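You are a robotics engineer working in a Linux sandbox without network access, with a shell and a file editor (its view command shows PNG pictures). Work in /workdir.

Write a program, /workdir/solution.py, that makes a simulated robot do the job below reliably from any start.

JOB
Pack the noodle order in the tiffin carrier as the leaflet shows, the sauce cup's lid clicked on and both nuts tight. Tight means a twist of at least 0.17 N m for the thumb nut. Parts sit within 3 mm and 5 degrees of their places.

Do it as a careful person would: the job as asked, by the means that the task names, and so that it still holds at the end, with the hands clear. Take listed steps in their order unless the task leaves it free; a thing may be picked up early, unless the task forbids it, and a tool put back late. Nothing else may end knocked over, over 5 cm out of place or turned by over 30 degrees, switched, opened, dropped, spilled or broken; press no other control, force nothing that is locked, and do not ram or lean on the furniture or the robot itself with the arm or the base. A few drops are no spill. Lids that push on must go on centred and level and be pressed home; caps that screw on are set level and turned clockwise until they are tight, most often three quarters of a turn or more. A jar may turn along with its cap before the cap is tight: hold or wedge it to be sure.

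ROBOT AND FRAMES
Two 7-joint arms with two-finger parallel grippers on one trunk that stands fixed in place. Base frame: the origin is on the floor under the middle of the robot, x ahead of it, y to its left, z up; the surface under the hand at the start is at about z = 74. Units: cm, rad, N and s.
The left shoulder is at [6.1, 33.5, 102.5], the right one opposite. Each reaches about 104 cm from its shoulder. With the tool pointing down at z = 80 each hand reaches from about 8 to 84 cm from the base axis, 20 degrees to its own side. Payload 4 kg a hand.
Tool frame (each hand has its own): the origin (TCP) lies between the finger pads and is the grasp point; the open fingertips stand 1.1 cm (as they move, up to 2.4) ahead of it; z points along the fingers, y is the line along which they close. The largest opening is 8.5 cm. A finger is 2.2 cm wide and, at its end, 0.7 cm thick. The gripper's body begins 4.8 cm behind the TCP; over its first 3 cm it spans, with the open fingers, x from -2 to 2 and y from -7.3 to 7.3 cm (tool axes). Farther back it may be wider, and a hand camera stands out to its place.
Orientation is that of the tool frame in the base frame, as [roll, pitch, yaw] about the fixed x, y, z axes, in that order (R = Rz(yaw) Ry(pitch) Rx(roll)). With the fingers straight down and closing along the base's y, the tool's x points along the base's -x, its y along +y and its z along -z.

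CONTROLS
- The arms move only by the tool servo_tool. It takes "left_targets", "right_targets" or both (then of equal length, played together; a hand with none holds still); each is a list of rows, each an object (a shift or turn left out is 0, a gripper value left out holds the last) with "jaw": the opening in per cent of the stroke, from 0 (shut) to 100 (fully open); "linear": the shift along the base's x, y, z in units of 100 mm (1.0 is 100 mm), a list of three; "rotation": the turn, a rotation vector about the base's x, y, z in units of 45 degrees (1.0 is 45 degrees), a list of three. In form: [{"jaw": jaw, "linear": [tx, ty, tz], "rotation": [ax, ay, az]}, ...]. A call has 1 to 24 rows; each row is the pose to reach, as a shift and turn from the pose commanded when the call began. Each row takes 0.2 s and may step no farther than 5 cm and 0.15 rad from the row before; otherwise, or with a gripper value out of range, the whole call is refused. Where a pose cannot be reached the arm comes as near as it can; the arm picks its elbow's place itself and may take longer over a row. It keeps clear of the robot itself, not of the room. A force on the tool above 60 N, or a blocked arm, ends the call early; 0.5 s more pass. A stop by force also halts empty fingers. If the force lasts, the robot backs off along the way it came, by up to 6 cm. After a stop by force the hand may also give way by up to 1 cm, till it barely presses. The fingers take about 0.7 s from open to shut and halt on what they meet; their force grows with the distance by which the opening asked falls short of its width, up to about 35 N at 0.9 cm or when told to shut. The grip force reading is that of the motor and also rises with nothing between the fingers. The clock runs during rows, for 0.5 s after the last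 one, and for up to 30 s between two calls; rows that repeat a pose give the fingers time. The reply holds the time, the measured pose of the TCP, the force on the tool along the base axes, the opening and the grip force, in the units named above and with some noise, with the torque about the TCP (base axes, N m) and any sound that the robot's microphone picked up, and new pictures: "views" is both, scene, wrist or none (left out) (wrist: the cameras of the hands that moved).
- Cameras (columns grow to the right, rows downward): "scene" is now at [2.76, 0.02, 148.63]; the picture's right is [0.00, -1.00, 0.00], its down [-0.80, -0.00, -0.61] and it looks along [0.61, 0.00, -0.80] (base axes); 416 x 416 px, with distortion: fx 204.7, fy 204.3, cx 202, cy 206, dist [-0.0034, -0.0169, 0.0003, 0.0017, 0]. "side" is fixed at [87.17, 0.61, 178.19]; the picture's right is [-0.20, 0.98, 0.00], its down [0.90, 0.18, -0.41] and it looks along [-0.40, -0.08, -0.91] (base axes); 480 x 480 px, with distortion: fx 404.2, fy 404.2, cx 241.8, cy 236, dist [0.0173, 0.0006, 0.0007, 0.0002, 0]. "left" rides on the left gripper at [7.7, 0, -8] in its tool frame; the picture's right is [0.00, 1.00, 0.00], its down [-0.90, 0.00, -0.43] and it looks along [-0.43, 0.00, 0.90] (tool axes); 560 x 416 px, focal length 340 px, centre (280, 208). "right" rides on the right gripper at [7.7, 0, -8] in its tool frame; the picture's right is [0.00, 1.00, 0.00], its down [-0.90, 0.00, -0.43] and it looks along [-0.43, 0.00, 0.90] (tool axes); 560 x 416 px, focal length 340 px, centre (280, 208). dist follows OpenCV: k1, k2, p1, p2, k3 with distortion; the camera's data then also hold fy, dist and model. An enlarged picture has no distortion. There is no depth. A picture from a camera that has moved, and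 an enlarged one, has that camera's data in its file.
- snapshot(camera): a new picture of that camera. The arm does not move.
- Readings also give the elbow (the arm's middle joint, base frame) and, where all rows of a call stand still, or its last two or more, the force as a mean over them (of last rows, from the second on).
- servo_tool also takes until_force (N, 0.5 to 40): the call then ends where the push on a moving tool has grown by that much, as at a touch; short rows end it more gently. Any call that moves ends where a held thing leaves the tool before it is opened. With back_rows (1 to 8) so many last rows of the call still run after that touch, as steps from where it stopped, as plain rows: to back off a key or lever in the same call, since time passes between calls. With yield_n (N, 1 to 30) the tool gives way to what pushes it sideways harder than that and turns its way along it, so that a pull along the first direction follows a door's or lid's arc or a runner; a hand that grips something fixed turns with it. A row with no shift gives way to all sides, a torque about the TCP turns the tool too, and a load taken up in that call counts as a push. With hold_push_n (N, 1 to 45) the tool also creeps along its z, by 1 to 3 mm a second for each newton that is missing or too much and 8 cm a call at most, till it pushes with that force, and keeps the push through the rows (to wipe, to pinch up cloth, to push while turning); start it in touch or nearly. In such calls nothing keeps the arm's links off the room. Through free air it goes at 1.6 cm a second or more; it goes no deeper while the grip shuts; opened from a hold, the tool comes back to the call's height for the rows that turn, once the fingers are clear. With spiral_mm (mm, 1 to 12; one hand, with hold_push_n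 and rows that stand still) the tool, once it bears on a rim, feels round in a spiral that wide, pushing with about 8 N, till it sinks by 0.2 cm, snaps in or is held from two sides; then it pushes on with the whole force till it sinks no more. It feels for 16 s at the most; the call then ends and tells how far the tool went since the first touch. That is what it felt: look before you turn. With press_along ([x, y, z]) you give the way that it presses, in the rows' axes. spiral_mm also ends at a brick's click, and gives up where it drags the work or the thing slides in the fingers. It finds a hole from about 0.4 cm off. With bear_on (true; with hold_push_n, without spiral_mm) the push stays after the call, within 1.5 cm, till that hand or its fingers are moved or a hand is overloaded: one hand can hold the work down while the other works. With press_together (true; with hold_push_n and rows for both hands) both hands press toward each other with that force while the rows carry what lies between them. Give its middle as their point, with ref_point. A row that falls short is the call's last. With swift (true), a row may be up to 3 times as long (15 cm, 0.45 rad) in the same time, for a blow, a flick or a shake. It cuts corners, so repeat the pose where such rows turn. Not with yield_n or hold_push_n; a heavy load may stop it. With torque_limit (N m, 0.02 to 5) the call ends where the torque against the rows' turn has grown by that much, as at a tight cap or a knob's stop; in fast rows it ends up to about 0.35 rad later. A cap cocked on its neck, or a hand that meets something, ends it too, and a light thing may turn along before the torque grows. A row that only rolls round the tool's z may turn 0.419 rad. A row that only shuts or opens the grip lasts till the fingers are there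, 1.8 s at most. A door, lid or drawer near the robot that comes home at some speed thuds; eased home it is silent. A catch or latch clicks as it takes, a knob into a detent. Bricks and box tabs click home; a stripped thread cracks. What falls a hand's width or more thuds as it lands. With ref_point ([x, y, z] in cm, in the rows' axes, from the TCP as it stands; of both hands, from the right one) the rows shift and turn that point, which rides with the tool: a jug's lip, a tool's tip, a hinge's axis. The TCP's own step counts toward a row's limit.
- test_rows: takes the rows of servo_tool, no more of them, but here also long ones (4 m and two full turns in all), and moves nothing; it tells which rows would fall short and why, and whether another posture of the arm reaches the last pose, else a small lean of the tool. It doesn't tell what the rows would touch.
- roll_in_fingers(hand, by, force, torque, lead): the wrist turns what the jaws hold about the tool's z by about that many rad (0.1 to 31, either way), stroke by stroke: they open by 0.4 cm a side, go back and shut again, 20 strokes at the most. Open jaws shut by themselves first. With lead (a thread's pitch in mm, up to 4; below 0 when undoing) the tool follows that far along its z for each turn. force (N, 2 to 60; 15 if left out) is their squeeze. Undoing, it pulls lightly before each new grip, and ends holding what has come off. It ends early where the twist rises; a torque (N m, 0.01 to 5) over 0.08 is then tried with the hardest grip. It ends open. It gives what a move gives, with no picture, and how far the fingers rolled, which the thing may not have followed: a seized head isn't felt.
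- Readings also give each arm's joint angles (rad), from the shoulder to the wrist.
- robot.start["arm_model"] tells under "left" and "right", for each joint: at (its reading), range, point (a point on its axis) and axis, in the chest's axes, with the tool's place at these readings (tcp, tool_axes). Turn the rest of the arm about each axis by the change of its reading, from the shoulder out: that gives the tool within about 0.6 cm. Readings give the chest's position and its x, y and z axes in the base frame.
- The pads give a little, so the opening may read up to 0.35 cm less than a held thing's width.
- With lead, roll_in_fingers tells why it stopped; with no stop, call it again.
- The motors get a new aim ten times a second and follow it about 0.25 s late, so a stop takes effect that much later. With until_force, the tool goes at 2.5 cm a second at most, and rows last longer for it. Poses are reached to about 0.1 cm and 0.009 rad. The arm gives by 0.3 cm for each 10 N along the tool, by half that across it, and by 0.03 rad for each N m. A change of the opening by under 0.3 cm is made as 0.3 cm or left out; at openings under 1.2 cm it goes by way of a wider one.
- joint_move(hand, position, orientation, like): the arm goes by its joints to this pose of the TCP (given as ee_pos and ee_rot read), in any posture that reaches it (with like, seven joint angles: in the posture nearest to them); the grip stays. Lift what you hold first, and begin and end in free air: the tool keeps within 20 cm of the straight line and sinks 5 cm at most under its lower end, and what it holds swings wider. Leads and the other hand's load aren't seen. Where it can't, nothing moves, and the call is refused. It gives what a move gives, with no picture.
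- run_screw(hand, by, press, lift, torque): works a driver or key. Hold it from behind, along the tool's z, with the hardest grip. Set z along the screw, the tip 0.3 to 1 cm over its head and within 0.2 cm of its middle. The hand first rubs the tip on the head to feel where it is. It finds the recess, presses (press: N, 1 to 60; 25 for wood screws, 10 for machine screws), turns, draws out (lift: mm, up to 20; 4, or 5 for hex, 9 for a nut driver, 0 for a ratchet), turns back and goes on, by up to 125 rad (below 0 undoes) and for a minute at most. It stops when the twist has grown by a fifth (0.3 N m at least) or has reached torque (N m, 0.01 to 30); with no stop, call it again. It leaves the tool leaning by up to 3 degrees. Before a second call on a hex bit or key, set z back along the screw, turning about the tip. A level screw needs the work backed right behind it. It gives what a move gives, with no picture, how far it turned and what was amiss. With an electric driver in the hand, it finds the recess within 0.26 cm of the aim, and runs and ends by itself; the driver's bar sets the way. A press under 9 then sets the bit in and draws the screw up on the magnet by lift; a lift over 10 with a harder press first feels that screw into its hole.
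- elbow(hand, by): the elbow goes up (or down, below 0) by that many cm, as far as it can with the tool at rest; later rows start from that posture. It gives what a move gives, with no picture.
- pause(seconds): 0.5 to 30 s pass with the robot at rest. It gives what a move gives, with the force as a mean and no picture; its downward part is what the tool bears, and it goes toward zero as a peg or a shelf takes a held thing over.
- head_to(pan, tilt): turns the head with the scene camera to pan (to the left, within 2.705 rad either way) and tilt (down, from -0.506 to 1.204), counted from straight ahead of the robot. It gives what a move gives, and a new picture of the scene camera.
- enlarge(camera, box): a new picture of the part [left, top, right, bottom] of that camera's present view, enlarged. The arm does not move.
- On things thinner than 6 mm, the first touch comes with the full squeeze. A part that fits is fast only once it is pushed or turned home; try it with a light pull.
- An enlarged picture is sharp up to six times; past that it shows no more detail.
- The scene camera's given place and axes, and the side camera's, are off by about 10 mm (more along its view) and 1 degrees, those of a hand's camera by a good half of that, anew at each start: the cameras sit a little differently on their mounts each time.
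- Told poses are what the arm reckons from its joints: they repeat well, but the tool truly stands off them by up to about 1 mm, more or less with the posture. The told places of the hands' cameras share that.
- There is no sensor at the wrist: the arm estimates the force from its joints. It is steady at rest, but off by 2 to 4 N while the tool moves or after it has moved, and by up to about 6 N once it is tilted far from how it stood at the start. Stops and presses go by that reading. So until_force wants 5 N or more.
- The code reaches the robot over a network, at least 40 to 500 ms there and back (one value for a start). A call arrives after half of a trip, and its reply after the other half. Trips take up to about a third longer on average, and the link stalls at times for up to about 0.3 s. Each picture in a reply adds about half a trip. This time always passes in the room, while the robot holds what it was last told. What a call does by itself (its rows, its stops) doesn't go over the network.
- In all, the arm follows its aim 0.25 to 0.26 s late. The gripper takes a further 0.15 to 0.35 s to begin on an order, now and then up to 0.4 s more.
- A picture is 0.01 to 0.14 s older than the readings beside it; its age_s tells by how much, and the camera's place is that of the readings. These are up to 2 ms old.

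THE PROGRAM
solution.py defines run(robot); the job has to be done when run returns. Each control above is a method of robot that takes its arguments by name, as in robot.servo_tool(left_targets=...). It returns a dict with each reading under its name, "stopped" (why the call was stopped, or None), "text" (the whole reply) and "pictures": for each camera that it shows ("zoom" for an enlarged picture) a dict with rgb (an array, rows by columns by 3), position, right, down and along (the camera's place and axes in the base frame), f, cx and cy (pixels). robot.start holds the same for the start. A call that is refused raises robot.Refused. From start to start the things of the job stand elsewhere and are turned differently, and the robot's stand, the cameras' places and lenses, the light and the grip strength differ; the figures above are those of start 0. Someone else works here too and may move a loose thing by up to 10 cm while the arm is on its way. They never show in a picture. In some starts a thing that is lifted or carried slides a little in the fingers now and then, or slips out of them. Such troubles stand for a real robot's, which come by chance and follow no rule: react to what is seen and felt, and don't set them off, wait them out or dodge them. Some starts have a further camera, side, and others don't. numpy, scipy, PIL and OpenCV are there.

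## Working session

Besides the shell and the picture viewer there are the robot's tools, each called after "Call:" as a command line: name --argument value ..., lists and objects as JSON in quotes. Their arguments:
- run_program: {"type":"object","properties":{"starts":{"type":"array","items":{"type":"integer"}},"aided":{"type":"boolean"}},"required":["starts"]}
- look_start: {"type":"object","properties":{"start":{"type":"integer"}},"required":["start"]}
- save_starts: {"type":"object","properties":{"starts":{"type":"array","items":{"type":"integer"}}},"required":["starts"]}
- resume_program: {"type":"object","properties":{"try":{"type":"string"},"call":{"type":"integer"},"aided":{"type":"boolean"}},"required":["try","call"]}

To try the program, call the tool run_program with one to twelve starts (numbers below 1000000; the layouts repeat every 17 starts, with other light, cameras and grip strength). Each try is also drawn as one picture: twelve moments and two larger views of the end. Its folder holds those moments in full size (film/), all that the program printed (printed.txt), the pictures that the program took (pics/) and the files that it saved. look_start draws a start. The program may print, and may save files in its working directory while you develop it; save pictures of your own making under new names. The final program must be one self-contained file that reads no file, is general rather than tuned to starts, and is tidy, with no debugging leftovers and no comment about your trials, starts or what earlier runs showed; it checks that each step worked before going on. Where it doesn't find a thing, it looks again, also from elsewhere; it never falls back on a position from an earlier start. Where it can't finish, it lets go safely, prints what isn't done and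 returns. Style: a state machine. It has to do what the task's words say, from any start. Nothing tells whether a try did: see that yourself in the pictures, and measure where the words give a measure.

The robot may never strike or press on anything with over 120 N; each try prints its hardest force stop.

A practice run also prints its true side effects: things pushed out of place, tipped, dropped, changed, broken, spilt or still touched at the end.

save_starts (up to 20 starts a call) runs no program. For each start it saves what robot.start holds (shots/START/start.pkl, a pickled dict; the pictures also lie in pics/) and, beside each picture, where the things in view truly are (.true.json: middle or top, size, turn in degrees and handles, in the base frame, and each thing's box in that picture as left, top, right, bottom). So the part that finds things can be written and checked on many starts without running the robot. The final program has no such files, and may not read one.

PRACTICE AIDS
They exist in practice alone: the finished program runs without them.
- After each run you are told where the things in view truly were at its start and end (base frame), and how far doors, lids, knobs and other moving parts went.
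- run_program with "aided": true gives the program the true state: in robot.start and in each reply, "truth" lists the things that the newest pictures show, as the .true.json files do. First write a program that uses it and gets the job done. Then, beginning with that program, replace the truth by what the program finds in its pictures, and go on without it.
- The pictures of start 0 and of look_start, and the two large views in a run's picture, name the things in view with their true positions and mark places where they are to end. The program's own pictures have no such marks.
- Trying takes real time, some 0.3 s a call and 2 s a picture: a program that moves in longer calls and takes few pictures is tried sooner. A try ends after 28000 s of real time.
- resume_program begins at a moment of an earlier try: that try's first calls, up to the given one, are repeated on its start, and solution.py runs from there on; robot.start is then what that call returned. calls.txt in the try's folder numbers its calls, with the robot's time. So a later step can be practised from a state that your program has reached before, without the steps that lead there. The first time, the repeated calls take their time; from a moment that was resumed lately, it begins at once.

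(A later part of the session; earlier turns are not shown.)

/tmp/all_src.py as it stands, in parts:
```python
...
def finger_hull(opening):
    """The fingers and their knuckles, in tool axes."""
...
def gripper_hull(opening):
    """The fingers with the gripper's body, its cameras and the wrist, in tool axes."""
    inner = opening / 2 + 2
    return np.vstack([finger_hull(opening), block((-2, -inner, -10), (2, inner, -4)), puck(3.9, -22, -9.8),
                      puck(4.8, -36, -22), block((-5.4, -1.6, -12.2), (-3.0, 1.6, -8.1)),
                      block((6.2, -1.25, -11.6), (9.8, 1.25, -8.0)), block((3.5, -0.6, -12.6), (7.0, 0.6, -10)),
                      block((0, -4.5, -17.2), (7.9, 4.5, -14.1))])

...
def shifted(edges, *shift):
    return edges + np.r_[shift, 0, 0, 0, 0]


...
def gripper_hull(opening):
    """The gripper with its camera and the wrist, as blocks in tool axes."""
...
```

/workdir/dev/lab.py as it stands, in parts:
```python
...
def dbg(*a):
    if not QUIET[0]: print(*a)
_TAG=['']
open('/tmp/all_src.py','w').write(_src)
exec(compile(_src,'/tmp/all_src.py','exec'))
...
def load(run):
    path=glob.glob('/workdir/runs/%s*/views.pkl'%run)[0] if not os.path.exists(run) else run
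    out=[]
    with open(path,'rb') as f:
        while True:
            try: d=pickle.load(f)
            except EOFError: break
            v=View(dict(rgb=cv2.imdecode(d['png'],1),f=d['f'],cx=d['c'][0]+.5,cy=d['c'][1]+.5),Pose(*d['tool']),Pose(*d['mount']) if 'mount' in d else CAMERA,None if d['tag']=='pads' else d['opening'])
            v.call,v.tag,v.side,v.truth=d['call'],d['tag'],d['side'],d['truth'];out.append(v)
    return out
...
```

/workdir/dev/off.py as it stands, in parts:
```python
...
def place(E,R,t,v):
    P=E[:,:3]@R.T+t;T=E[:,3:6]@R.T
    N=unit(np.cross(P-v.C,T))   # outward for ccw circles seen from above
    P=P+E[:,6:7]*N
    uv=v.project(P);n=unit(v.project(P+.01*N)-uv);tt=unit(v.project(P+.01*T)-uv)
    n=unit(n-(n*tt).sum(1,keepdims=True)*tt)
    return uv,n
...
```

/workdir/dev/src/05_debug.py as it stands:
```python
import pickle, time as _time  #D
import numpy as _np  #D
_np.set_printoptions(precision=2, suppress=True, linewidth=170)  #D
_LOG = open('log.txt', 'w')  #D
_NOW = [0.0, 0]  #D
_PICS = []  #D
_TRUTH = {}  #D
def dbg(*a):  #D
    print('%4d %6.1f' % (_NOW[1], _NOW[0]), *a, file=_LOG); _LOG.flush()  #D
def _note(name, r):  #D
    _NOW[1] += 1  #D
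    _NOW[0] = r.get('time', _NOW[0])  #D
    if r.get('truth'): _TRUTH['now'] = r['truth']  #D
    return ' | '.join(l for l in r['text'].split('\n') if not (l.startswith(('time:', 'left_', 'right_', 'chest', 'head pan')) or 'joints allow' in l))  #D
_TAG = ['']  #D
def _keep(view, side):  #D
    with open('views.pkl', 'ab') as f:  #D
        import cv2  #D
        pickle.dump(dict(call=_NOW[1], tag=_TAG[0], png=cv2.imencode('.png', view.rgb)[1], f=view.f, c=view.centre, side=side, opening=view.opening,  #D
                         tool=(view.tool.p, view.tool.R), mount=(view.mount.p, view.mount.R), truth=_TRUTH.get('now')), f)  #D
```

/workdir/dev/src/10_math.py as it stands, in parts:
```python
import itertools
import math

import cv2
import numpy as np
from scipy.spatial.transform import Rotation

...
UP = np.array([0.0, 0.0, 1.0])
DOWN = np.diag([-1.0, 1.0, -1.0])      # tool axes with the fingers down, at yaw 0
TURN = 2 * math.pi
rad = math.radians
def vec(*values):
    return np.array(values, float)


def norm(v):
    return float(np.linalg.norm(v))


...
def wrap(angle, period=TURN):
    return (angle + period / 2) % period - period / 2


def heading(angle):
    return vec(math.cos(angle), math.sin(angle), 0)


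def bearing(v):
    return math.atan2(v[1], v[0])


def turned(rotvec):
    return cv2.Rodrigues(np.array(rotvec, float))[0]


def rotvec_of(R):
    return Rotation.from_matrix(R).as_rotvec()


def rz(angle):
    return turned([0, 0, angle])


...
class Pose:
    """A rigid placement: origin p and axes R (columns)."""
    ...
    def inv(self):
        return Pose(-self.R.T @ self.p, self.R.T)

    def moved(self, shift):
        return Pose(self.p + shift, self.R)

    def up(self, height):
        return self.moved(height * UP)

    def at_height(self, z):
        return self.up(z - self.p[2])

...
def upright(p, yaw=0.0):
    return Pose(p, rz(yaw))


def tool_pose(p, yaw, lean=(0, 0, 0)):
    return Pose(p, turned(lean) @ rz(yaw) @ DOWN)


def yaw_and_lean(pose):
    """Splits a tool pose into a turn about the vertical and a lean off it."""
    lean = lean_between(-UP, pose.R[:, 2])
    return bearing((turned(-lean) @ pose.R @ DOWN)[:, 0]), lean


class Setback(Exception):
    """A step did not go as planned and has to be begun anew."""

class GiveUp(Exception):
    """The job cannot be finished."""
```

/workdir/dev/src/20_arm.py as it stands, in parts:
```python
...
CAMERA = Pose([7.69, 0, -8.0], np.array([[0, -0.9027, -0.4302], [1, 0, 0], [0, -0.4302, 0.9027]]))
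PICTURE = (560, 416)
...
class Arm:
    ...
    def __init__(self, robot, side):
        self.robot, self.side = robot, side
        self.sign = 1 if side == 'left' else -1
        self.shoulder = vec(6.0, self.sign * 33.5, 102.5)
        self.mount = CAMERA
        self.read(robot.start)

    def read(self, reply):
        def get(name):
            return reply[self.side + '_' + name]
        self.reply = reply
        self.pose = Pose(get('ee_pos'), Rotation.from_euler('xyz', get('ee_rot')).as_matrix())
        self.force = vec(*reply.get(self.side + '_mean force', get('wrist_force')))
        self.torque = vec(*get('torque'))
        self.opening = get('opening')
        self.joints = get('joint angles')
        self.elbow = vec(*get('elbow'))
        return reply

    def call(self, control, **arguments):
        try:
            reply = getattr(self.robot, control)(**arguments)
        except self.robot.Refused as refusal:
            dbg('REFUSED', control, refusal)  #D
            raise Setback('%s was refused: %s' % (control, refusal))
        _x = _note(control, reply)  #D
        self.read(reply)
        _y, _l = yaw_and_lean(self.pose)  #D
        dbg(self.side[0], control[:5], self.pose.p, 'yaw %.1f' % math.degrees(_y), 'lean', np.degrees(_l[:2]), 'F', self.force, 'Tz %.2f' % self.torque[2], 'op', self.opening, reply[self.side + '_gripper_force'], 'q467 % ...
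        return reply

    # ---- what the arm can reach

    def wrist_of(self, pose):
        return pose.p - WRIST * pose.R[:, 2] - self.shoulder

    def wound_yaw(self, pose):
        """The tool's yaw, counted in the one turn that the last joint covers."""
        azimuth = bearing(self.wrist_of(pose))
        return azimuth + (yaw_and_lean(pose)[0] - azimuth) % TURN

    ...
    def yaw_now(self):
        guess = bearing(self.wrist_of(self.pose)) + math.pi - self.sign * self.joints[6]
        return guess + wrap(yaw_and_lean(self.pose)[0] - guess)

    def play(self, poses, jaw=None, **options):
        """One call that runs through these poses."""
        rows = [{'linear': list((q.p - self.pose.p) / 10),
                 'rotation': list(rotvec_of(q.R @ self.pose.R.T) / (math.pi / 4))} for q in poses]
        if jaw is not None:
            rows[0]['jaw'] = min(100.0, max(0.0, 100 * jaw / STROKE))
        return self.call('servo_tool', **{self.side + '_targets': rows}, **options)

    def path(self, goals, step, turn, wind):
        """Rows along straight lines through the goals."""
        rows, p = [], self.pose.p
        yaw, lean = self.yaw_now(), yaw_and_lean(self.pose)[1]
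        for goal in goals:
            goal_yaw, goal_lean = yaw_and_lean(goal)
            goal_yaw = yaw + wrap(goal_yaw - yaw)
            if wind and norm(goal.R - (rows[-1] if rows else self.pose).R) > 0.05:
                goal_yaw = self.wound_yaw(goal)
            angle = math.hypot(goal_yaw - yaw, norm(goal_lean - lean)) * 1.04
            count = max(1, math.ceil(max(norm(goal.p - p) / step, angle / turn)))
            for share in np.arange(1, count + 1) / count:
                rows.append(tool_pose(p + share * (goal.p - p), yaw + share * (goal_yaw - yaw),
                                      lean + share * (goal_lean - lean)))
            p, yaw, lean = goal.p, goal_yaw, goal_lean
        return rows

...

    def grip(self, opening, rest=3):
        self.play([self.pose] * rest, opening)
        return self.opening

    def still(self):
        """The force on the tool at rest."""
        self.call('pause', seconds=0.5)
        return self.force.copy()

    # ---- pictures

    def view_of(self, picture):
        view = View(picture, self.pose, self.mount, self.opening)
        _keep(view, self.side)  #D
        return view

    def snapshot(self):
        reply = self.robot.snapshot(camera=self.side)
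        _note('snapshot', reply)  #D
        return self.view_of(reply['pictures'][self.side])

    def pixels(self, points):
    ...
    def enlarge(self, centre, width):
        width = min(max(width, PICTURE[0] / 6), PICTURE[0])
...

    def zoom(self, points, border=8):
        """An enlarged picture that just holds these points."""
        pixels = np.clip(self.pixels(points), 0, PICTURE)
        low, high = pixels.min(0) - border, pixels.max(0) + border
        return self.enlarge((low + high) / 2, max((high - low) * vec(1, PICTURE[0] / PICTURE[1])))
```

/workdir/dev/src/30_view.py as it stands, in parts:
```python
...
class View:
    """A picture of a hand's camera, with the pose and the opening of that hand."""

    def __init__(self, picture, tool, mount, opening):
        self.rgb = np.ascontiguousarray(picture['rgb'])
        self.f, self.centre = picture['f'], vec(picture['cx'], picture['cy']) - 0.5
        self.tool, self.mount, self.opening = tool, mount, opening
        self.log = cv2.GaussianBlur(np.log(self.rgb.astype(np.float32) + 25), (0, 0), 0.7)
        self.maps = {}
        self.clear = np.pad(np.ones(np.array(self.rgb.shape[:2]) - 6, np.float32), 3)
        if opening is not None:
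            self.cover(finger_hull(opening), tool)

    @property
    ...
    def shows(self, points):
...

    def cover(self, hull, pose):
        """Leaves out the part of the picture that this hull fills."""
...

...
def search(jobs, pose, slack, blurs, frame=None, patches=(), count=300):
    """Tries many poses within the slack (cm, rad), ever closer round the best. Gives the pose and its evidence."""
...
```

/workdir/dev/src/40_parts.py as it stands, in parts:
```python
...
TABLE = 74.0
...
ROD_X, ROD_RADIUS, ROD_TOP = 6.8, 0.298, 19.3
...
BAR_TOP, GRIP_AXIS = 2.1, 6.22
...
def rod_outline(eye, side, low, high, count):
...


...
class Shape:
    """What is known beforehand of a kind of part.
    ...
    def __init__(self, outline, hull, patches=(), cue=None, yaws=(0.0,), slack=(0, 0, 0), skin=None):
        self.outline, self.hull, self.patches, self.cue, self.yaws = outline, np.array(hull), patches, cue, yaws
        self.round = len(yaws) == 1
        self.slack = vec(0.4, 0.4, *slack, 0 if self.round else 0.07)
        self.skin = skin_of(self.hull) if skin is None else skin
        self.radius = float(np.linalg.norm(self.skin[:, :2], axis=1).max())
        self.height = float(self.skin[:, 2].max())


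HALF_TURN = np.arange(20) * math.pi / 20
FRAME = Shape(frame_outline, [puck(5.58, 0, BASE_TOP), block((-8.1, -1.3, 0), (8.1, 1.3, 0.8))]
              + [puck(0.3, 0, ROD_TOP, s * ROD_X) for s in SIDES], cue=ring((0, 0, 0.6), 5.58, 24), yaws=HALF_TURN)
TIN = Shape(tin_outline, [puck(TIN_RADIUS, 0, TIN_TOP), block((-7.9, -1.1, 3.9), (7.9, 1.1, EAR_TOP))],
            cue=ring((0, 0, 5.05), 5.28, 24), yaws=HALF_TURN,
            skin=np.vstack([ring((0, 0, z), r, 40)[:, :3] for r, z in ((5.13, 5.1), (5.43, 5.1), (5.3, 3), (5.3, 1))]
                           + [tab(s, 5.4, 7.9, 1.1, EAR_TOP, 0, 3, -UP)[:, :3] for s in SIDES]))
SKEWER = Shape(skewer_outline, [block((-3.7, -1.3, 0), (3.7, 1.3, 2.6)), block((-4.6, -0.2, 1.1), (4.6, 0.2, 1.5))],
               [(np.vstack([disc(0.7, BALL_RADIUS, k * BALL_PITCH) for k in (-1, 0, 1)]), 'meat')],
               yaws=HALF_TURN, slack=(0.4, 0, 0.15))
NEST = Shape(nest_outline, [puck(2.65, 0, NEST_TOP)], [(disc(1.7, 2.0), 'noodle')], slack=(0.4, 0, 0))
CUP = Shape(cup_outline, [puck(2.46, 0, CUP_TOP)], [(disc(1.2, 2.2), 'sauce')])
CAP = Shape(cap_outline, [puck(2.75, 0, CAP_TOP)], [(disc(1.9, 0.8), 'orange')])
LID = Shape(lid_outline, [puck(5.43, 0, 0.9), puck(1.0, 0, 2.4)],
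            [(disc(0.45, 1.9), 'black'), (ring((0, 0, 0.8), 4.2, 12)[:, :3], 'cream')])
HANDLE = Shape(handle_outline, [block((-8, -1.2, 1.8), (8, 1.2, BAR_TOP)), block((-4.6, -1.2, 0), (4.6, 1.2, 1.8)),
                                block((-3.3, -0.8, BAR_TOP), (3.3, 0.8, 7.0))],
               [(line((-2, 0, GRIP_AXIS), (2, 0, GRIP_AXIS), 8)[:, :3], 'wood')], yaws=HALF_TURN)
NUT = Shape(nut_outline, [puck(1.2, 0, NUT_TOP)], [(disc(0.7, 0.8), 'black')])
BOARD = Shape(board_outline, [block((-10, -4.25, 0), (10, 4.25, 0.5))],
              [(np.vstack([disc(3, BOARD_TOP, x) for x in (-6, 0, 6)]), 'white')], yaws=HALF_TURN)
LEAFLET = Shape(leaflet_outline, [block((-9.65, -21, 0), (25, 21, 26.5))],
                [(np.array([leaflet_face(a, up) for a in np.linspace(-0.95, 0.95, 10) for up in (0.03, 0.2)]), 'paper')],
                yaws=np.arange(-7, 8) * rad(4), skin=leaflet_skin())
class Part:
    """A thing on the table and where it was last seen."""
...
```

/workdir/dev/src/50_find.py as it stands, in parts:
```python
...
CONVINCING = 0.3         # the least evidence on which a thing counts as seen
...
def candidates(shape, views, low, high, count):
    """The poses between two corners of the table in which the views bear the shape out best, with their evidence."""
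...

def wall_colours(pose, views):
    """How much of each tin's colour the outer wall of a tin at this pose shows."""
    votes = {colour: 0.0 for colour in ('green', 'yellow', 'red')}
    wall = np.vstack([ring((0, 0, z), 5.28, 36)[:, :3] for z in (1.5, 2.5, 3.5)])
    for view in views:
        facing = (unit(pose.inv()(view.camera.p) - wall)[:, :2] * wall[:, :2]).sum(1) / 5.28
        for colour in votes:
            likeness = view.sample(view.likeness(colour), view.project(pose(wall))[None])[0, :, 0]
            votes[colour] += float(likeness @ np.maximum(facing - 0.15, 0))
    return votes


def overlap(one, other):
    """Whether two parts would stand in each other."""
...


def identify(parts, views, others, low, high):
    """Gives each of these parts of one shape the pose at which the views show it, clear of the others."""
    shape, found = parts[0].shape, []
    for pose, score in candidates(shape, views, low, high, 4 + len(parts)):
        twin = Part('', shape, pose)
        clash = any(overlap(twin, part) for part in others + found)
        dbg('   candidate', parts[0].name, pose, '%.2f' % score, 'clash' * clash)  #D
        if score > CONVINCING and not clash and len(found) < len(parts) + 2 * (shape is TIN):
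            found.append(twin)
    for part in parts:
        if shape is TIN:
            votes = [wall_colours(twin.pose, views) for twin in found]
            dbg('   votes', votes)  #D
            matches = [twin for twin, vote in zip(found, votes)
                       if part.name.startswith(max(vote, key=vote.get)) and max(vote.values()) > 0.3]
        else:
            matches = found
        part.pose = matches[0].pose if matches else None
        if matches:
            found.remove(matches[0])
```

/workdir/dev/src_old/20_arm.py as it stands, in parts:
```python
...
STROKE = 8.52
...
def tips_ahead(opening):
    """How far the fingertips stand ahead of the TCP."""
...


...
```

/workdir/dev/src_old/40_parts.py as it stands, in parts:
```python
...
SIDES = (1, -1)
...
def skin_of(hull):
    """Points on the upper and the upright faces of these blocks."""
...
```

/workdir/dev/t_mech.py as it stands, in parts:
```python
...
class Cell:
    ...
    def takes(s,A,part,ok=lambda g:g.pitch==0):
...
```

```bash
cd /workdir/dev; python3 - <<'E'
p='src/20_arm.py';s=open(p).read()
a=s.index("    def path(self, goals");b=s.index("    def grip(self")
s=s[:a]+'''    def path(self, goals, step=4.0, turn=0.135, unwind=None):
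        """Rows along straight lines through the goals; on the way to unwind, the last joint gets back in its range."""
        rows, p = [], self.pose.p
        yaw, lean = self.yaw_now(), yaw_and_lean(self.pose)[1]
        for goal in goals:
            goal_yaw, goal_lean = yaw_and_lean(goal)
            goal_yaw = self.wound_yaw(goal) if goal is unwind else yaw + wrap(goal_yaw - yaw)
            angle = math.hypot(goal_yaw - yaw, norm(goal_lean - lean)) * 1.04
            count = math.ceil(max(norm(goal.p - p) / step, angle / turn))
            for share in np.arange(1, count + 1) / max(count, 1):
                rows.append(tool_pose(p + share * (goal.p - p), yaw + share * (goal_yaw - yaw),
                                      lean + share * (goal_lean - lean)))
            p, yaw, lean = goal.p, goal_yaw, goal_lean
        return rows + [goals[-1]]

    def follow(self, rows, jaw=None):
        """Goes through free air; a stop or a shortfall is a setback."""
        while rows:
            size = math.ceil(len(rows) / math.ceil(len(rows) / 24))
            batch, rows = rows[:size], rows[size:]
            reply = self.play(batch, jaw)
            jaw = None
            if not reply['stopped'] and not self.stands_at(batch[-1]):
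                reply = self.play(self.path(batch[-1:])[:24])
            if reply['stopped']:
                raise Setback('the %s arm was stopped: %s' % (self.side, reply['stopped']))
            if not self.stands_at(batch[-1]):
                raise Setback('the %s arm fell short' % self.side)

    def move(self, *goals, step=2.0):
        self.follow(self.path(goals, step))

    def stands_at(self, goal):
        return norm(self.pose.p - goal.p) < 0.6 and norm(rotvec_of(self.pose.R @ goal.R.T)) < 0.04

    def lower(self, point, force=6, axis=UP, step=1.0):
        """Brings the TCP down the axis to the point, without turning, or to what it meets. Gives the way left."""
        left = float((self.pose.p - point) @ axis)
        for _ in range(4):
            heights = np.linspace(left, 0, min(22, math.ceil(abs(left) / step)) + 1)[1:]
            reply = self.play([Pose(point + h * axis, self.pose.R) for h in (*heights, 0)], until_force=force)
            before, left = left, float((self.pose.p - point) @ axis)
            if not reply['stopped'] or before - left < 0.25 or left < 0.1:
                break
        return left

'''+s[b:]
s=s.replace('''    def grip(self, opening, rest=3):
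        self.play([self.pose] * rest, opening)
        return self.opening

    def still(self):
        """The force on the tool at rest."""
        self.call('pause', seconds=0.5)
        return self.force.copy()
''','''    def grip(self, opening):
        self.play([self.pose] * 4, opening)
''')
s=s.replace('''    def view_of(self, picture):
        view = View(picture, self.pose, self.mount, self.opening)
        _keep(view, self.side)  #D
        return view
''','''    def view_of(self, picture):
        view = View(picture, self.pose, self.mount)
        _keep(view, self.side, self.opening)  #D
        return view
''')
s=s.replace('''        return self.view_of(reply['pictures'][self.side])
''','''        return self.view_of(reply['pictures'][self.side]).cover(finger_hull(self.opening), self.pose)
''')
s=s.replace('''        return self.enlarge((low + high) / 2, max((high - low) * vec(1, PICTURE[0] / PICTURE[1])))
''','''        view = self.enlarge((low + high) / 2, max((high - low) * vec(1, PICTURE[0] / PICTURE[1])))
        return view.cover(finger_hull(self.opening), self.pose)
''')
s=s.replace('''        self.mount = CAMERA
        self.read(robot.start)
''','''        self.mount, self.pad_jobs, self.calibrated = CAMERA, None, False
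        self.sounds = []
        self.read(robot.start)
''')
s=s.replace('''        self.reply = reply
''','').replace('''        self.force = vec(*reply.get(self.side + '_mean force', get('wrist_force')))
        self.torque = vec(*get('torque'))
''','''        self.force = vec(*reply.get(self.side + '_mean force', get('wrist_force')))  #D
        self.torque = vec(*get('torque'))  #D
''').replace('''        self.elbow = vec(*get('elbow'))
        return reply
''','''        self.elbow = vec(*get('elbow'))
        self.sounds += re.findall(r'heard: (.*)', reply['text'])
''')
s=s.replace(''' 'TOUCH'))  #D
        return reply
''',''' 'TOUCH'))  #D
        if 'left the tool' in (reply['stopped'] or ''):
            raise Setback('a part slipped out of the %s hand' % self.side)
        return reply
''')
open(p,'w').write(s)
p='src/30_view.py';s=open(p).read()
s=s.replace('''with the pose and the opening of that hand."""

    def __init__(self, picture, tool, mount, opening):''','''with the pose of that hand."""

    def __init__(self, picture, tool, mount):''').replace("self.tool, self.mount, self.opening = tool, mount, opening","self.tool, self.mount = tool, mount").replace('''        if opening is not None:
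            self.cover(finger_hull(opening), tool)
''','')
open(p,'w').write(s)
p='src/05_debug.py';s=open(p).read()
s=s.replace("def _keep(view, side):","def _keep(view, side, opening):").replace("opening=view.opening","opening=opening")
s+='''def _truth(*names):  #D
    for t in _TRUTH.get('now') or []:  #D
        if any(n in t['name'] for n in names): dbg('   TRUTH', t['name'], t['centre'], t['yaw'], t['tilt'], t['foot_top_z'])  #D
'''
open(p,'w').write(s)
p='src/10_math.py';s=open(p).read()
s=s.replace("import itertools\nimport math\n","import enum\nimport itertools\nimport math\nimport re\nfrom functools import partial\n").replace("from scipy.spatial.transform","from scipy.spatial import ConvexHull, cKDTree\nfrom scipy.spatial.transform")
s=s.replace('''

class GiveUp(Exception):
    """The job cannot be finished."""
''','')
open(p,'w').write(s)
p='lab.py';s=open(p).read()
s=s.replace(",None if d['tag']=='pads' else d['opening'])",")\n            v.opening=d['opening']\n            if d['tag']!='pads': v.cover(finger_hull(v.opening),v.tool)").replace("_TAG=['']","_TAG=['']\ndef _truth(*a): pass")
open(p,'w').write(s)
E
cat > src/55_scene.py <<'E'


# ---------------------------------------------------------------- the table

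class Scene:
    """The things on the table, in the order in which they are best told apart."""

    LOW, HIGH = vec(28, -60), vec(97, 52)

    def __init__(self):
        self.lid, self.frame = Part('tiffin lid', LID), Part('frame', FRAME)
        self.tins = [Part(colour + ' tin', TIN) for colour in ('green', 'yellow', 'red')]
        self.leaflet, self.handle = Part('leaflet', LEAFLET), Part('handle', HANDLE)
        self.cup, self.cap = Part('sauce cup', CUP), Part('cup lid', CAP)
        self.nest, self.skewer = Part('noodle nest', NEST), Part('skewer', SKEWER)
        self.nuts = [Part('first nut', NUT), Part('second nut', NUT)]
        self.parts = [self.lid, *self.tins, self.frame, self.leaflet, self.handle, self.cup, self.cap,
                      self.nest, self.skewer, *self.nuts, Part('board', BOARD)]
        self.phantoms = []       # places where a close look has twice shown nothing
        self.covered = np.zeros((0, 2))      # where things have stood, so that there is table

    def known(self, *without):
        return [part for part in self.parts if part.pose is not None and part not in without]

    def points(self, *without):
        return np.vstack([np.zeros((0, 3))] + [part.points() for part in self.known(*without)])

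    def carrier(self):
        return [self.frame] + [part for part in self.parts if part.packed]

    def carrier_shape(self):
        """The frame as it looks with what is packed so far."""
        layers = [part for part in self.tins + [self.handle] if part.packed]
        if not layers:
            return FRAME
        top, tin = layers[-1], layers[:3][-1]
        height = top.pose.p[2] - TABLE

        def outline(eye):
            rods = [rod_outline(eye, s, min(height + 5.2, ROD_TOP - 1), ROD_TOP - 0.2, 12) for s in SIDES]
            return np.vstack([shifted(top.shape.outline(eye - height * UP), 0, 0, height)] + rods)
        return Shape(outline, FRAME.hull, cue=shifted(TIN.cue, 0, 0, tin.pose.p[2] - TABLE), yaws=HALF_TURN)

    def move_carrier(self, pose):
        """Notes where the frame stands now, and with it all that is packed."""
        old = self.frame.pose or pose
        change = upright(pose.p, old.yaw + wrap(pose.yaw - old.yaw, math.pi)) @ old.inv()
        for part in self.carrier():
            part.pose = change @ (part.pose or pose)

    def rod(self, sign):
        """Which end of the frame's x axis lies to the left (1) or the right (-1)."""
        return 1 if sign * self.frame.pose.R[1, 0] > 0 else -1

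    def recognise(self, parts, views, low=LOW, high=HIGH):
        """Finds these loose parts in the views. Gives those that aren't there."""
        missing = []
        for shape, group in itertools.groupby([part for part in self.parts if part in parts], lambda part: part.shape):
            group = list(group)
            others = self.known(*group, *(self.carrier() if shape is FRAME else ()))
            others += [phantom for phantom in self.phantoms if phantom.shape is shape]
            if shape is LEAFLET:
                poses = identify(shape, group, views, [], vec(70, -35), vec(110, 30))
            else:
                poses = identify(self.carrier_shape() if shape is FRAME else shape, group, views, others, low, high)
            for part, pose in zip(group, poses):
                if pose is None:
                    missing.append(part)
                elif shape is FRAME:
                    self.move_carrier(pose)
                else:
                    part.pose = pose
                    if shape is not LEAFLET:
                        self.covered = np.vstack([self.covered, part.points()[:, :2]])
        return missing

    def refine(self, views):
        """Sets the loose things where these views show them best."""
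        for part in self.known():
            shape = part.shape
            part.pose = search([(shape.outline, view) for view in views], part.pose, shape.slack,
                               (0.3, 0.25, 0.2, 0.15), part.pose, shape.patches, 120)[0]

    def free_places(self, part, yaws):
        """Poses in which the part would stand well on the table, each with the room round it."""
        others = self.known(part)
        taken = cKDTree(np.vstack([other.pose(other.shape.footprint)[:, :2] for other in others]))
        sides = ConvexHull(self.covered).equations
        for x, y in itertools.product(np.arange(36, 74, 1.5), np.arange(-45, 45, 1.5)):
            if (sides @ vec(x, y, 1)).max() < -min(part.shape.radius, 5.5):
                for yaw in yaws:
                    pose = upright((x, y, TABLE), yaw)
                    yield pose, float(taken.query(pose(part.shape.footprint)[:, :2])[0].min())
E
cat > src/60_plan.py <<'E'


# ---------------------------------------------------------------- ways to hold the parts

ALL_ROUND = np.arange(24) * TURN / 24
EITHER_WAY = (0.0, math.pi)
PITCHES = (0.0, 0.35, -0.35, 0.55, -0.55, 0.75, -0.75)


class Grip:
    """A pose of the tool in a part's axes, in which the fingertips reach down to a given point."""

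    def __init__(self, point, width, yaw=0.0, pitch=0.0, packs=True):
        axes = rz(yaw) @ DOWN @ turned([0, pitch, 0])
        tip = vec(-0.65 * np.sign(pitch * axes[2, 0]) * np.sign(pitch), 0, tips_ahead(width))
        self.pose = Pose(vec(*point) + 0.45 * abs(math.sin(pitch)) * UP - axes @ tip, axes)
        self.packs = packs
        self.effort = abs(pitch) * (5 if axes[2, 0] > 0 else 9)      # a low camera sees the part badly

    def rolled(self, angle, height):
        """This grip, swung about a level bar that runs along the part at this height."""
        self.pose = Pose(height * UP, turned([angle, 0, 0])) @ self.pose.up(-height)
        self.effort += 5 * abs(angle)
        return self


class Hold:
    """How a kind of part is held: its width in the fingers, the opening asked, its grips, and how it may slide."""

    def __init__(self, width, squeeze, grips, play):
        self.width, self.squeeze, self.grips, self.play = width, squeeze, grips, vec(*play)
        self.narrow, self.wide = width + 0.95, width + 2.3

    def fits(self, opening):
        """Whether fingers that stand this far apart have the part between them."""
        return max(self.squeeze + 0.12, self.width - 0.45) < opening < self.width + 0.45


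def round_hold(width, squeeze, tips, steepest=0.0):
    grips = [Grip((0, 0, tips), width, 0, pitch, abs(pitch) <= steepest) for pitch in PITCHES]
    return Hold(width, squeeze, grips, (0.3, 0.05, 0.2, 0.01, 0.04, 0))


HOLDS = {
    FRAME: Hold(0.58, 0, [Grip((ROD_X, 0, 14.8), 0.58, s * math.pi / 2, pitch) for pitch in PITCHES[:3] for s in SIDES],
                (0, 0, 0.2, 0.02, 0.04, 0.05)),
    TIN: Hold(0.48, 0, [Grip(5.16 * heading(math.pi / 2 + off) + 2 * UP, 0.48, off + flip, pitch, not (off or pitch))
                        for pitch in PITCHES for off in (0, 0.45, -0.45, 0.9, -0.9) for flip in EITHER_WAY],
              (0.03, 0.02, 0.3, 0.006, 0.04, 0.05)),
    SKEWER: Hold(2.56, 2.32, [Grip((0, 0, 0.95), 2.56, s * 0.32, pitch, not pitch) for pitch in PITCHES for s in SIDES],
                 (0.3, 0.08, 0.2, 0, 0.05, 0.05)),
    HANDLE: Hold(1.57, 0, [Grip((0, 0, 4.4), 1.57, 0, pitch, abs(pitch) < 0.4) for pitch in PITCHES]
                 + [Grip((0, 0, 4.4), 1.57, packs=abs(roll) < 0.4).rolled(roll, GRIP_AXIS) for roll in PITCHES[1:5]],
                 (0.3, 0.04, 0.2, 0.03, 0.04, 0.01)),
    NEST: round_hold(5.15, 4.9, 1.0), CUP: round_hold(4.8, 4.5, 1.1), CAP: round_hold(5.47, 5.2, 0.2),
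    LID: round_hold(2.03, 0, 1.15, 0.35), NUT: round_hold(2.35, 0, 0.3),
}


# ---------------------------------------------------------------- room to move

ENTRY = TABLE + ROD_TOP + 1.3        # the height at which a part passes over the rods


class Body:
    """The room that a hand takes up, with what it carries."""

    def __init__(self, opening, load=None, held=None):
        self.solids = [(gripper_hull(opening), Pose((0, 0, 0)))] + ([(load.hull, held)] if load else [])

    def gap(self, pose, points):
        return min(gap(hull, pose @ offset, points) for hull, offset in self.solids)

    def lowest(self, pose):
        return min(lowest(hull, pose @ offset) for hull, offset in self.solids)


def route(arm, goal, body, points, floor):
    """Rows that lead up, across with the body above the floor, and down to the goal."""

    def climb(pose, extra, inward):
        """The highest pose in reach above this one, and the nearest one from which to cross."""
        height = pose.p[2] + max(0.0, floor + extra - body.lowest(pose))
        while pose.p[2] < height - 0.01 and arm.stretch(pose.up(1)) > 0.5:
            pose = pose.at_height(min(height, pose.p[2] + 1))
        inwards = -heading(bearing(arm.wrist_of(pose)))
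        options = [pose.at_height(height).moved(by * inwards) for by in range(inward, 30)]
        return pose, next((option for option in options if arm.stretch(option) > 0.3), options[0])

    def passable(rows, wanted):
        return all(arm.stretch(row) > -0.2 for row in rows) and all(body.gap(row, points) > wanted for row in rows)

    if norm((goal.p - arm.pose.p)[:2]) < 6 and abs(arm.wound_yaw(goal) - arm.yaw_now()) < 0.4:
        if passable(arm.path([goal], 1.0), min(1.5, body.gap(arm.pose, points), body.gap(goal, points)) - 0.2):
            return arm.path([goal], 2.0)
    for extra, inward in ((0, 0), (3, 0), (0, 10), (7, 0), (4, 12), (0, 20), (9, 12), (9, 22), (16, 12)):
        (top, start), (over, end) = climb(arm.pose, extra, inward), climb(goal, extra, inward)
        goals = [top, start, end, over, goal]
        wanted = min(1.2, body.gap(top, points) - 0.1, body.gap(over, points) - 0.1)
        crossing = arm.path(goals[:4], 2.0, unwind=end)[len(arm.path(goals[:1], 2.0)) - 1:]
        if passable(crossing, wanted):
            return arm.path(goals, unwind=end)
    raise Setback('the %s arm has no free way' % arm.side)


def viewpoints(arm, target, distance, points):
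    """Poses from which the camera has the target in the middle of its picture, each with its awkwardness."""
    body, found = Body(STROKE), []
    for pitch, yaw in itertools.product((0, 0.25, -0.25, 0.5, -0.5), ALL_ROUND):
        axes = rz(yaw) @ DOWN @ turned([0, pitch, 0])
        pose = Pose(target - axes @ CAMERA(vec(0, 0, distance)), axes)
        if arm.margin(pose) > 1.5 and arm.sign * pose.p[1] > FAR_SIDE and body.gap(pose, points) > 3:
            found.append((pose, 4 * abs(pitch) + 0.3 * abs(arm.wound_yaw(pose) - arm.yaw_now())))
    return found


# ---------------------------------------------------------------- planning a carry

FAR_SIDE = -20           # how far a hand goes over to the other arm's side


def hover_height(shape, grip, opening):
    """How far above its grip the open hand just clears the part."""
    return shape.height + 0.8 - lowest(finger_hull(opening)[[0, 5]], grip.pose)


class Plan:
    """An arm takes a part that lies at start, by a grip and with an opening, and brings it to target."""

    def __init__(self, arm, part, grip, opening, start, target, packs):
        self.arm, self.part, self.grip, self.opening = arm, part, grip, opening
        self.start, self.target, self.packs = start, target, packs
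        self.hold = HOLDS[part.shape]


class Planner:
    """Works out how a part is best carried."""

    def __init__(self, arms, scene, part):
        self.scene, self.part, self.hold = scene, part, HOLDS[part.shape]
        self.points = scene.points(part)
        self.spins = [upright((0, 0, 0), yaw) for yaw in (ALL_ROUND if part.shape.round else EITHER_WAY)]
        self.holders = list(itertools.product(arms, self.hold.grips))
        self.hulls = {opening: gripper_hull(opening) for opening in (self.hold.wide, self.hold.narrow)}
        self.takes = self.takes_at(part.pose, self.holders)

    def cost(self, arm, tool, rise, opening, least_gap):
        """What speaks against coming down to this pose from so much higher."""
        margin = min(arm.margin(tool), arm.margin(tool.up(rise)))
        if margin < 0.8 or arm.sign * tool.p[1] < FAR_SIDE or lowest(self.hulls[opening], tool) < TABLE + 0.1:
            return math.inf
        room = gap(self.hulls[opening], tool, self.points)
        if room < least_gap:
            return math.inf
        return (0.4 * max(0, 3 - margin) + 0.8 * max(0, 2 - room) + 0.05 * max(0, -arm.sign * tool.p[1])
                + 0.15 * abs(arm.wound_yaw(tool) - math.pi) + 0.7 * (opening == self.hold.narrow))

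    def ways(self, pose, holders, rise, openings, least_gap):
        """For each arm and grip that can get there: the cost, the part's pose as they face it, and the opening."""
        ways = {}
        for arm, grip in holders:
            best = min(((self.cost(arm, pose @ spin @ grip.pose, rise(grip), opening, least_gap), pose @ spin, opening)
                        for spin in self.spins for opening in openings), key=lambda way: way[0])
            if best[0] < math.inf:
                ways[arm, grip] = best
        return ways

    def takes_at(self, pose, holders):
        return self.ways(pose, holders, lambda grip: hover_height(self.part.shape, grip, self.hold.wide),
                         (self.hold.wide, self.hold.narrow), 0.3)

    def carry(self, takes, places, packs):
        """The cheapest plan that joins one of the takes to one of the places."""
        holders = [holder for holder in takes if holder in places]
        if not holders:
            return None
        arm, grip = best = min(holders, key=lambda holder: takes[holder][0] + places[holder][0] + holder[1].effort)
        return Plan(arm, self.part, grip, takes[best][2], takes[best][1], places[best][1], packs)

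    def set_down(self, spot):
        return self.carry(self.takes, self.ways(spot, self.takes, lambda grip: 3, [self.hold.narrow], 0.8), False)

    def pack(self, target):
        """The plan that packs the part, or else one that lays it where it can be taken to be packed."""
        places = self.ways(target, [(arm, grip) for arm, grip in self.holders if grip.packs],
                           lambda grip: ENTRY - target.p[2], [self.hold.narrow], 0.1)
        plan = self.carry(self.takes, places, True)
        if plan or not places or not self.takes:
            return plan
        spots = [(0.04 * (norm(pose.p - self.part.pose.p) + norm(pose.p - target.p)) - min(room, 6), pose)
                 for pose, room in self.scene.free_places(self.part, self.part.shape.yaws[::5])
                 if room > 1.5 and all(any(within_reach(arm, pose.up(10), 3) for arm, _ in ways)
                                       for ways in (places, self.takes))]
        for _, spot in sorted(spots, key=lambda entry: entry[0])[:40]:
            plan = self.takes_at(spot, places) and self.set_down(spot)
            if plan:
                return plan
        return None


def within_reach(arm, place, spare):
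    return arm.stretch(tool_pose(place.p, 0)) > spare and arm.sign * place.p[1] > FAR_SIDE + spare


def handiness(arms, pose, spare):
    """How well the arms get at a frame that stands so, or None where they can't do the job there."""
    rods = sorted((pose((s * ROD_X, 0, 23.5)) for s in SIDES), key=lambda point: -point[1])
    spots = rods + [pose((0, 0, 27.5)), pose((0, 0, 25)) - vec(5, 0, 0)]
    stretch = np.array([[arm.stretch(tool_pose(spot, 0)) for spot in spots] for arm in arms])
    askew = abs(wrap(pose.yaw - math.pi / 2, math.pi))
    if min(stretch[0, 0], stretch[1, 1], stretch[:, 2].max()) < spare or askew > rad(32):
        return None
    return float(np.clip(stretch, 0, 2.5).sum()) / 2.5 - 2 * askew


def plan_station(arms, scene):
    """The plan that sets the frame where both arms get at it best."""
    frame = scene.frame
    rated = [(handiness(arms, pose, 1.6), pose, room)
             for pose, room in scene.free_places(frame, np.radians((90, 75, 105))) if room > 0.9]
    stations = [(rating + 0.6 * min(room, 5) - 0.05 * norm(pose.p - frame.pose.p), pose)
                for rating, pose, room in rated if rating is not None and abs(pose.p[1]) < 12]
    planner = Planner(arms, scene, frame)
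    for _, station in sorted(stations, key=lambda entry: -entry[0])[:40]:
        plan = planner.set_down(station)
        if plan:
            return plan
    return None
E
python3 - <<'E'
p='/workdir/dev/src/50_find.py';s=open(p).read()
a=s.index("def identify(")
s=s[:a]+'''def identify(shape, parts, views, others, low, high):
    """For each of these parts of one shape the pose at which the views show it, clear of the others, or None."""
    found, poses = [], []
    for pose, score in candidates(shape, views, low, high, 4 + len(parts)):
        twin = Part('', shape, pose)
        clash = any(overlap(twin, part) for part in others + found)
        dbg('   candidate', parts[0].name, pose, '%.2f' % score, 'clash' * clash)  #D
        if score > CONVINCING and not clash:
            found.append(twin)
    for part in parts:
        matches = [twin for twin in found if shape is not TIN or wall_colour(twin.pose, views) in part.name]
        poses.append(matches[0].pose if matches else None)
        found = [twin for twin in found if twin not in matches[:1]]
    return poses
'''
s=s.replace('''def wall_colours(pose, views):
    """How much of each tin's colour the outer wall of a tin at this pose shows."""
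    votes = {colour: 0.0 for colour in ('green', 'yellow', 'red')}''','''def wall_colour(pose, views):
    """The colour of the outer wall of a tin at this pose."""
    votes = {'green': 0.0, 'yellow': 0.0, 'red': 0.0}''').replace('''    return votes
''','''    return max(votes, key=votes.get) if max(votes.values()) > 0.3 else 'unknown'
''')
open(p,'w').write(s)
p='/workdir/dev/src/40_parts.py';s=open(p).read()
s=s.replace('''        self.radius = float(np''','''        self.footprint = np.unique(skin_of(self.hull).round(1) * vec(1, 1, 0), axis=0)
        self.radius = float(np''')
open(p,'w').write(s)
E
python3 - <<'E'
import sys;sys.path.insert(0,'/workdir/dev')
from lab import *
for p in (0,.55,-.55):
    g=Grip((0,0,.2),5.47,0,p);print(p,g.pose.p,g.pose.R[:,0],g.pose.R[:,2],lowest(finger_hull(5.47),g.pose),g.pose([[1.1,0,tips_ahead(5.47)],[-1.1,0,tips_ahead(5.47)]]),g.effort,hover_height(CAP,g,7))
print([len(s.footprint) for s in (FRAME,TIN,LEAFLET,BOARD)],[len(s.skin) for s in (FRAME,TIN,LEAFLET,BOARD)])
E
```

```text
0 [0.    0.    2.186] [-1.  0.  0.] [ 0.  0. -1.] 0.2000000000000003 [[-1.1  0.   0.2]
 [ 1.1  0.   0.2]] 0 1.2256831683168312
0.55 [0.484 0.    2.468] [-0.853  0.     0.523] [-0.523  0.    -0.853] 0.20000000000000007 [[-1.492  0.     1.35 ]
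 [ 0.384  0.     0.2  ]] 2.75 1.2808857219704786
-0.55 [-0.484  0.     2.468] [-0.853  0.    -0.523] [ 0.523  0.    -0.853] 0.20000000000000007 [[-0.384  0.     0.2  ]
 [ 1.492  0.     1.35 ]] 4.95 1.2808857219704786
[150, 142, 952, 136] [412, 178, 972, 272]
```

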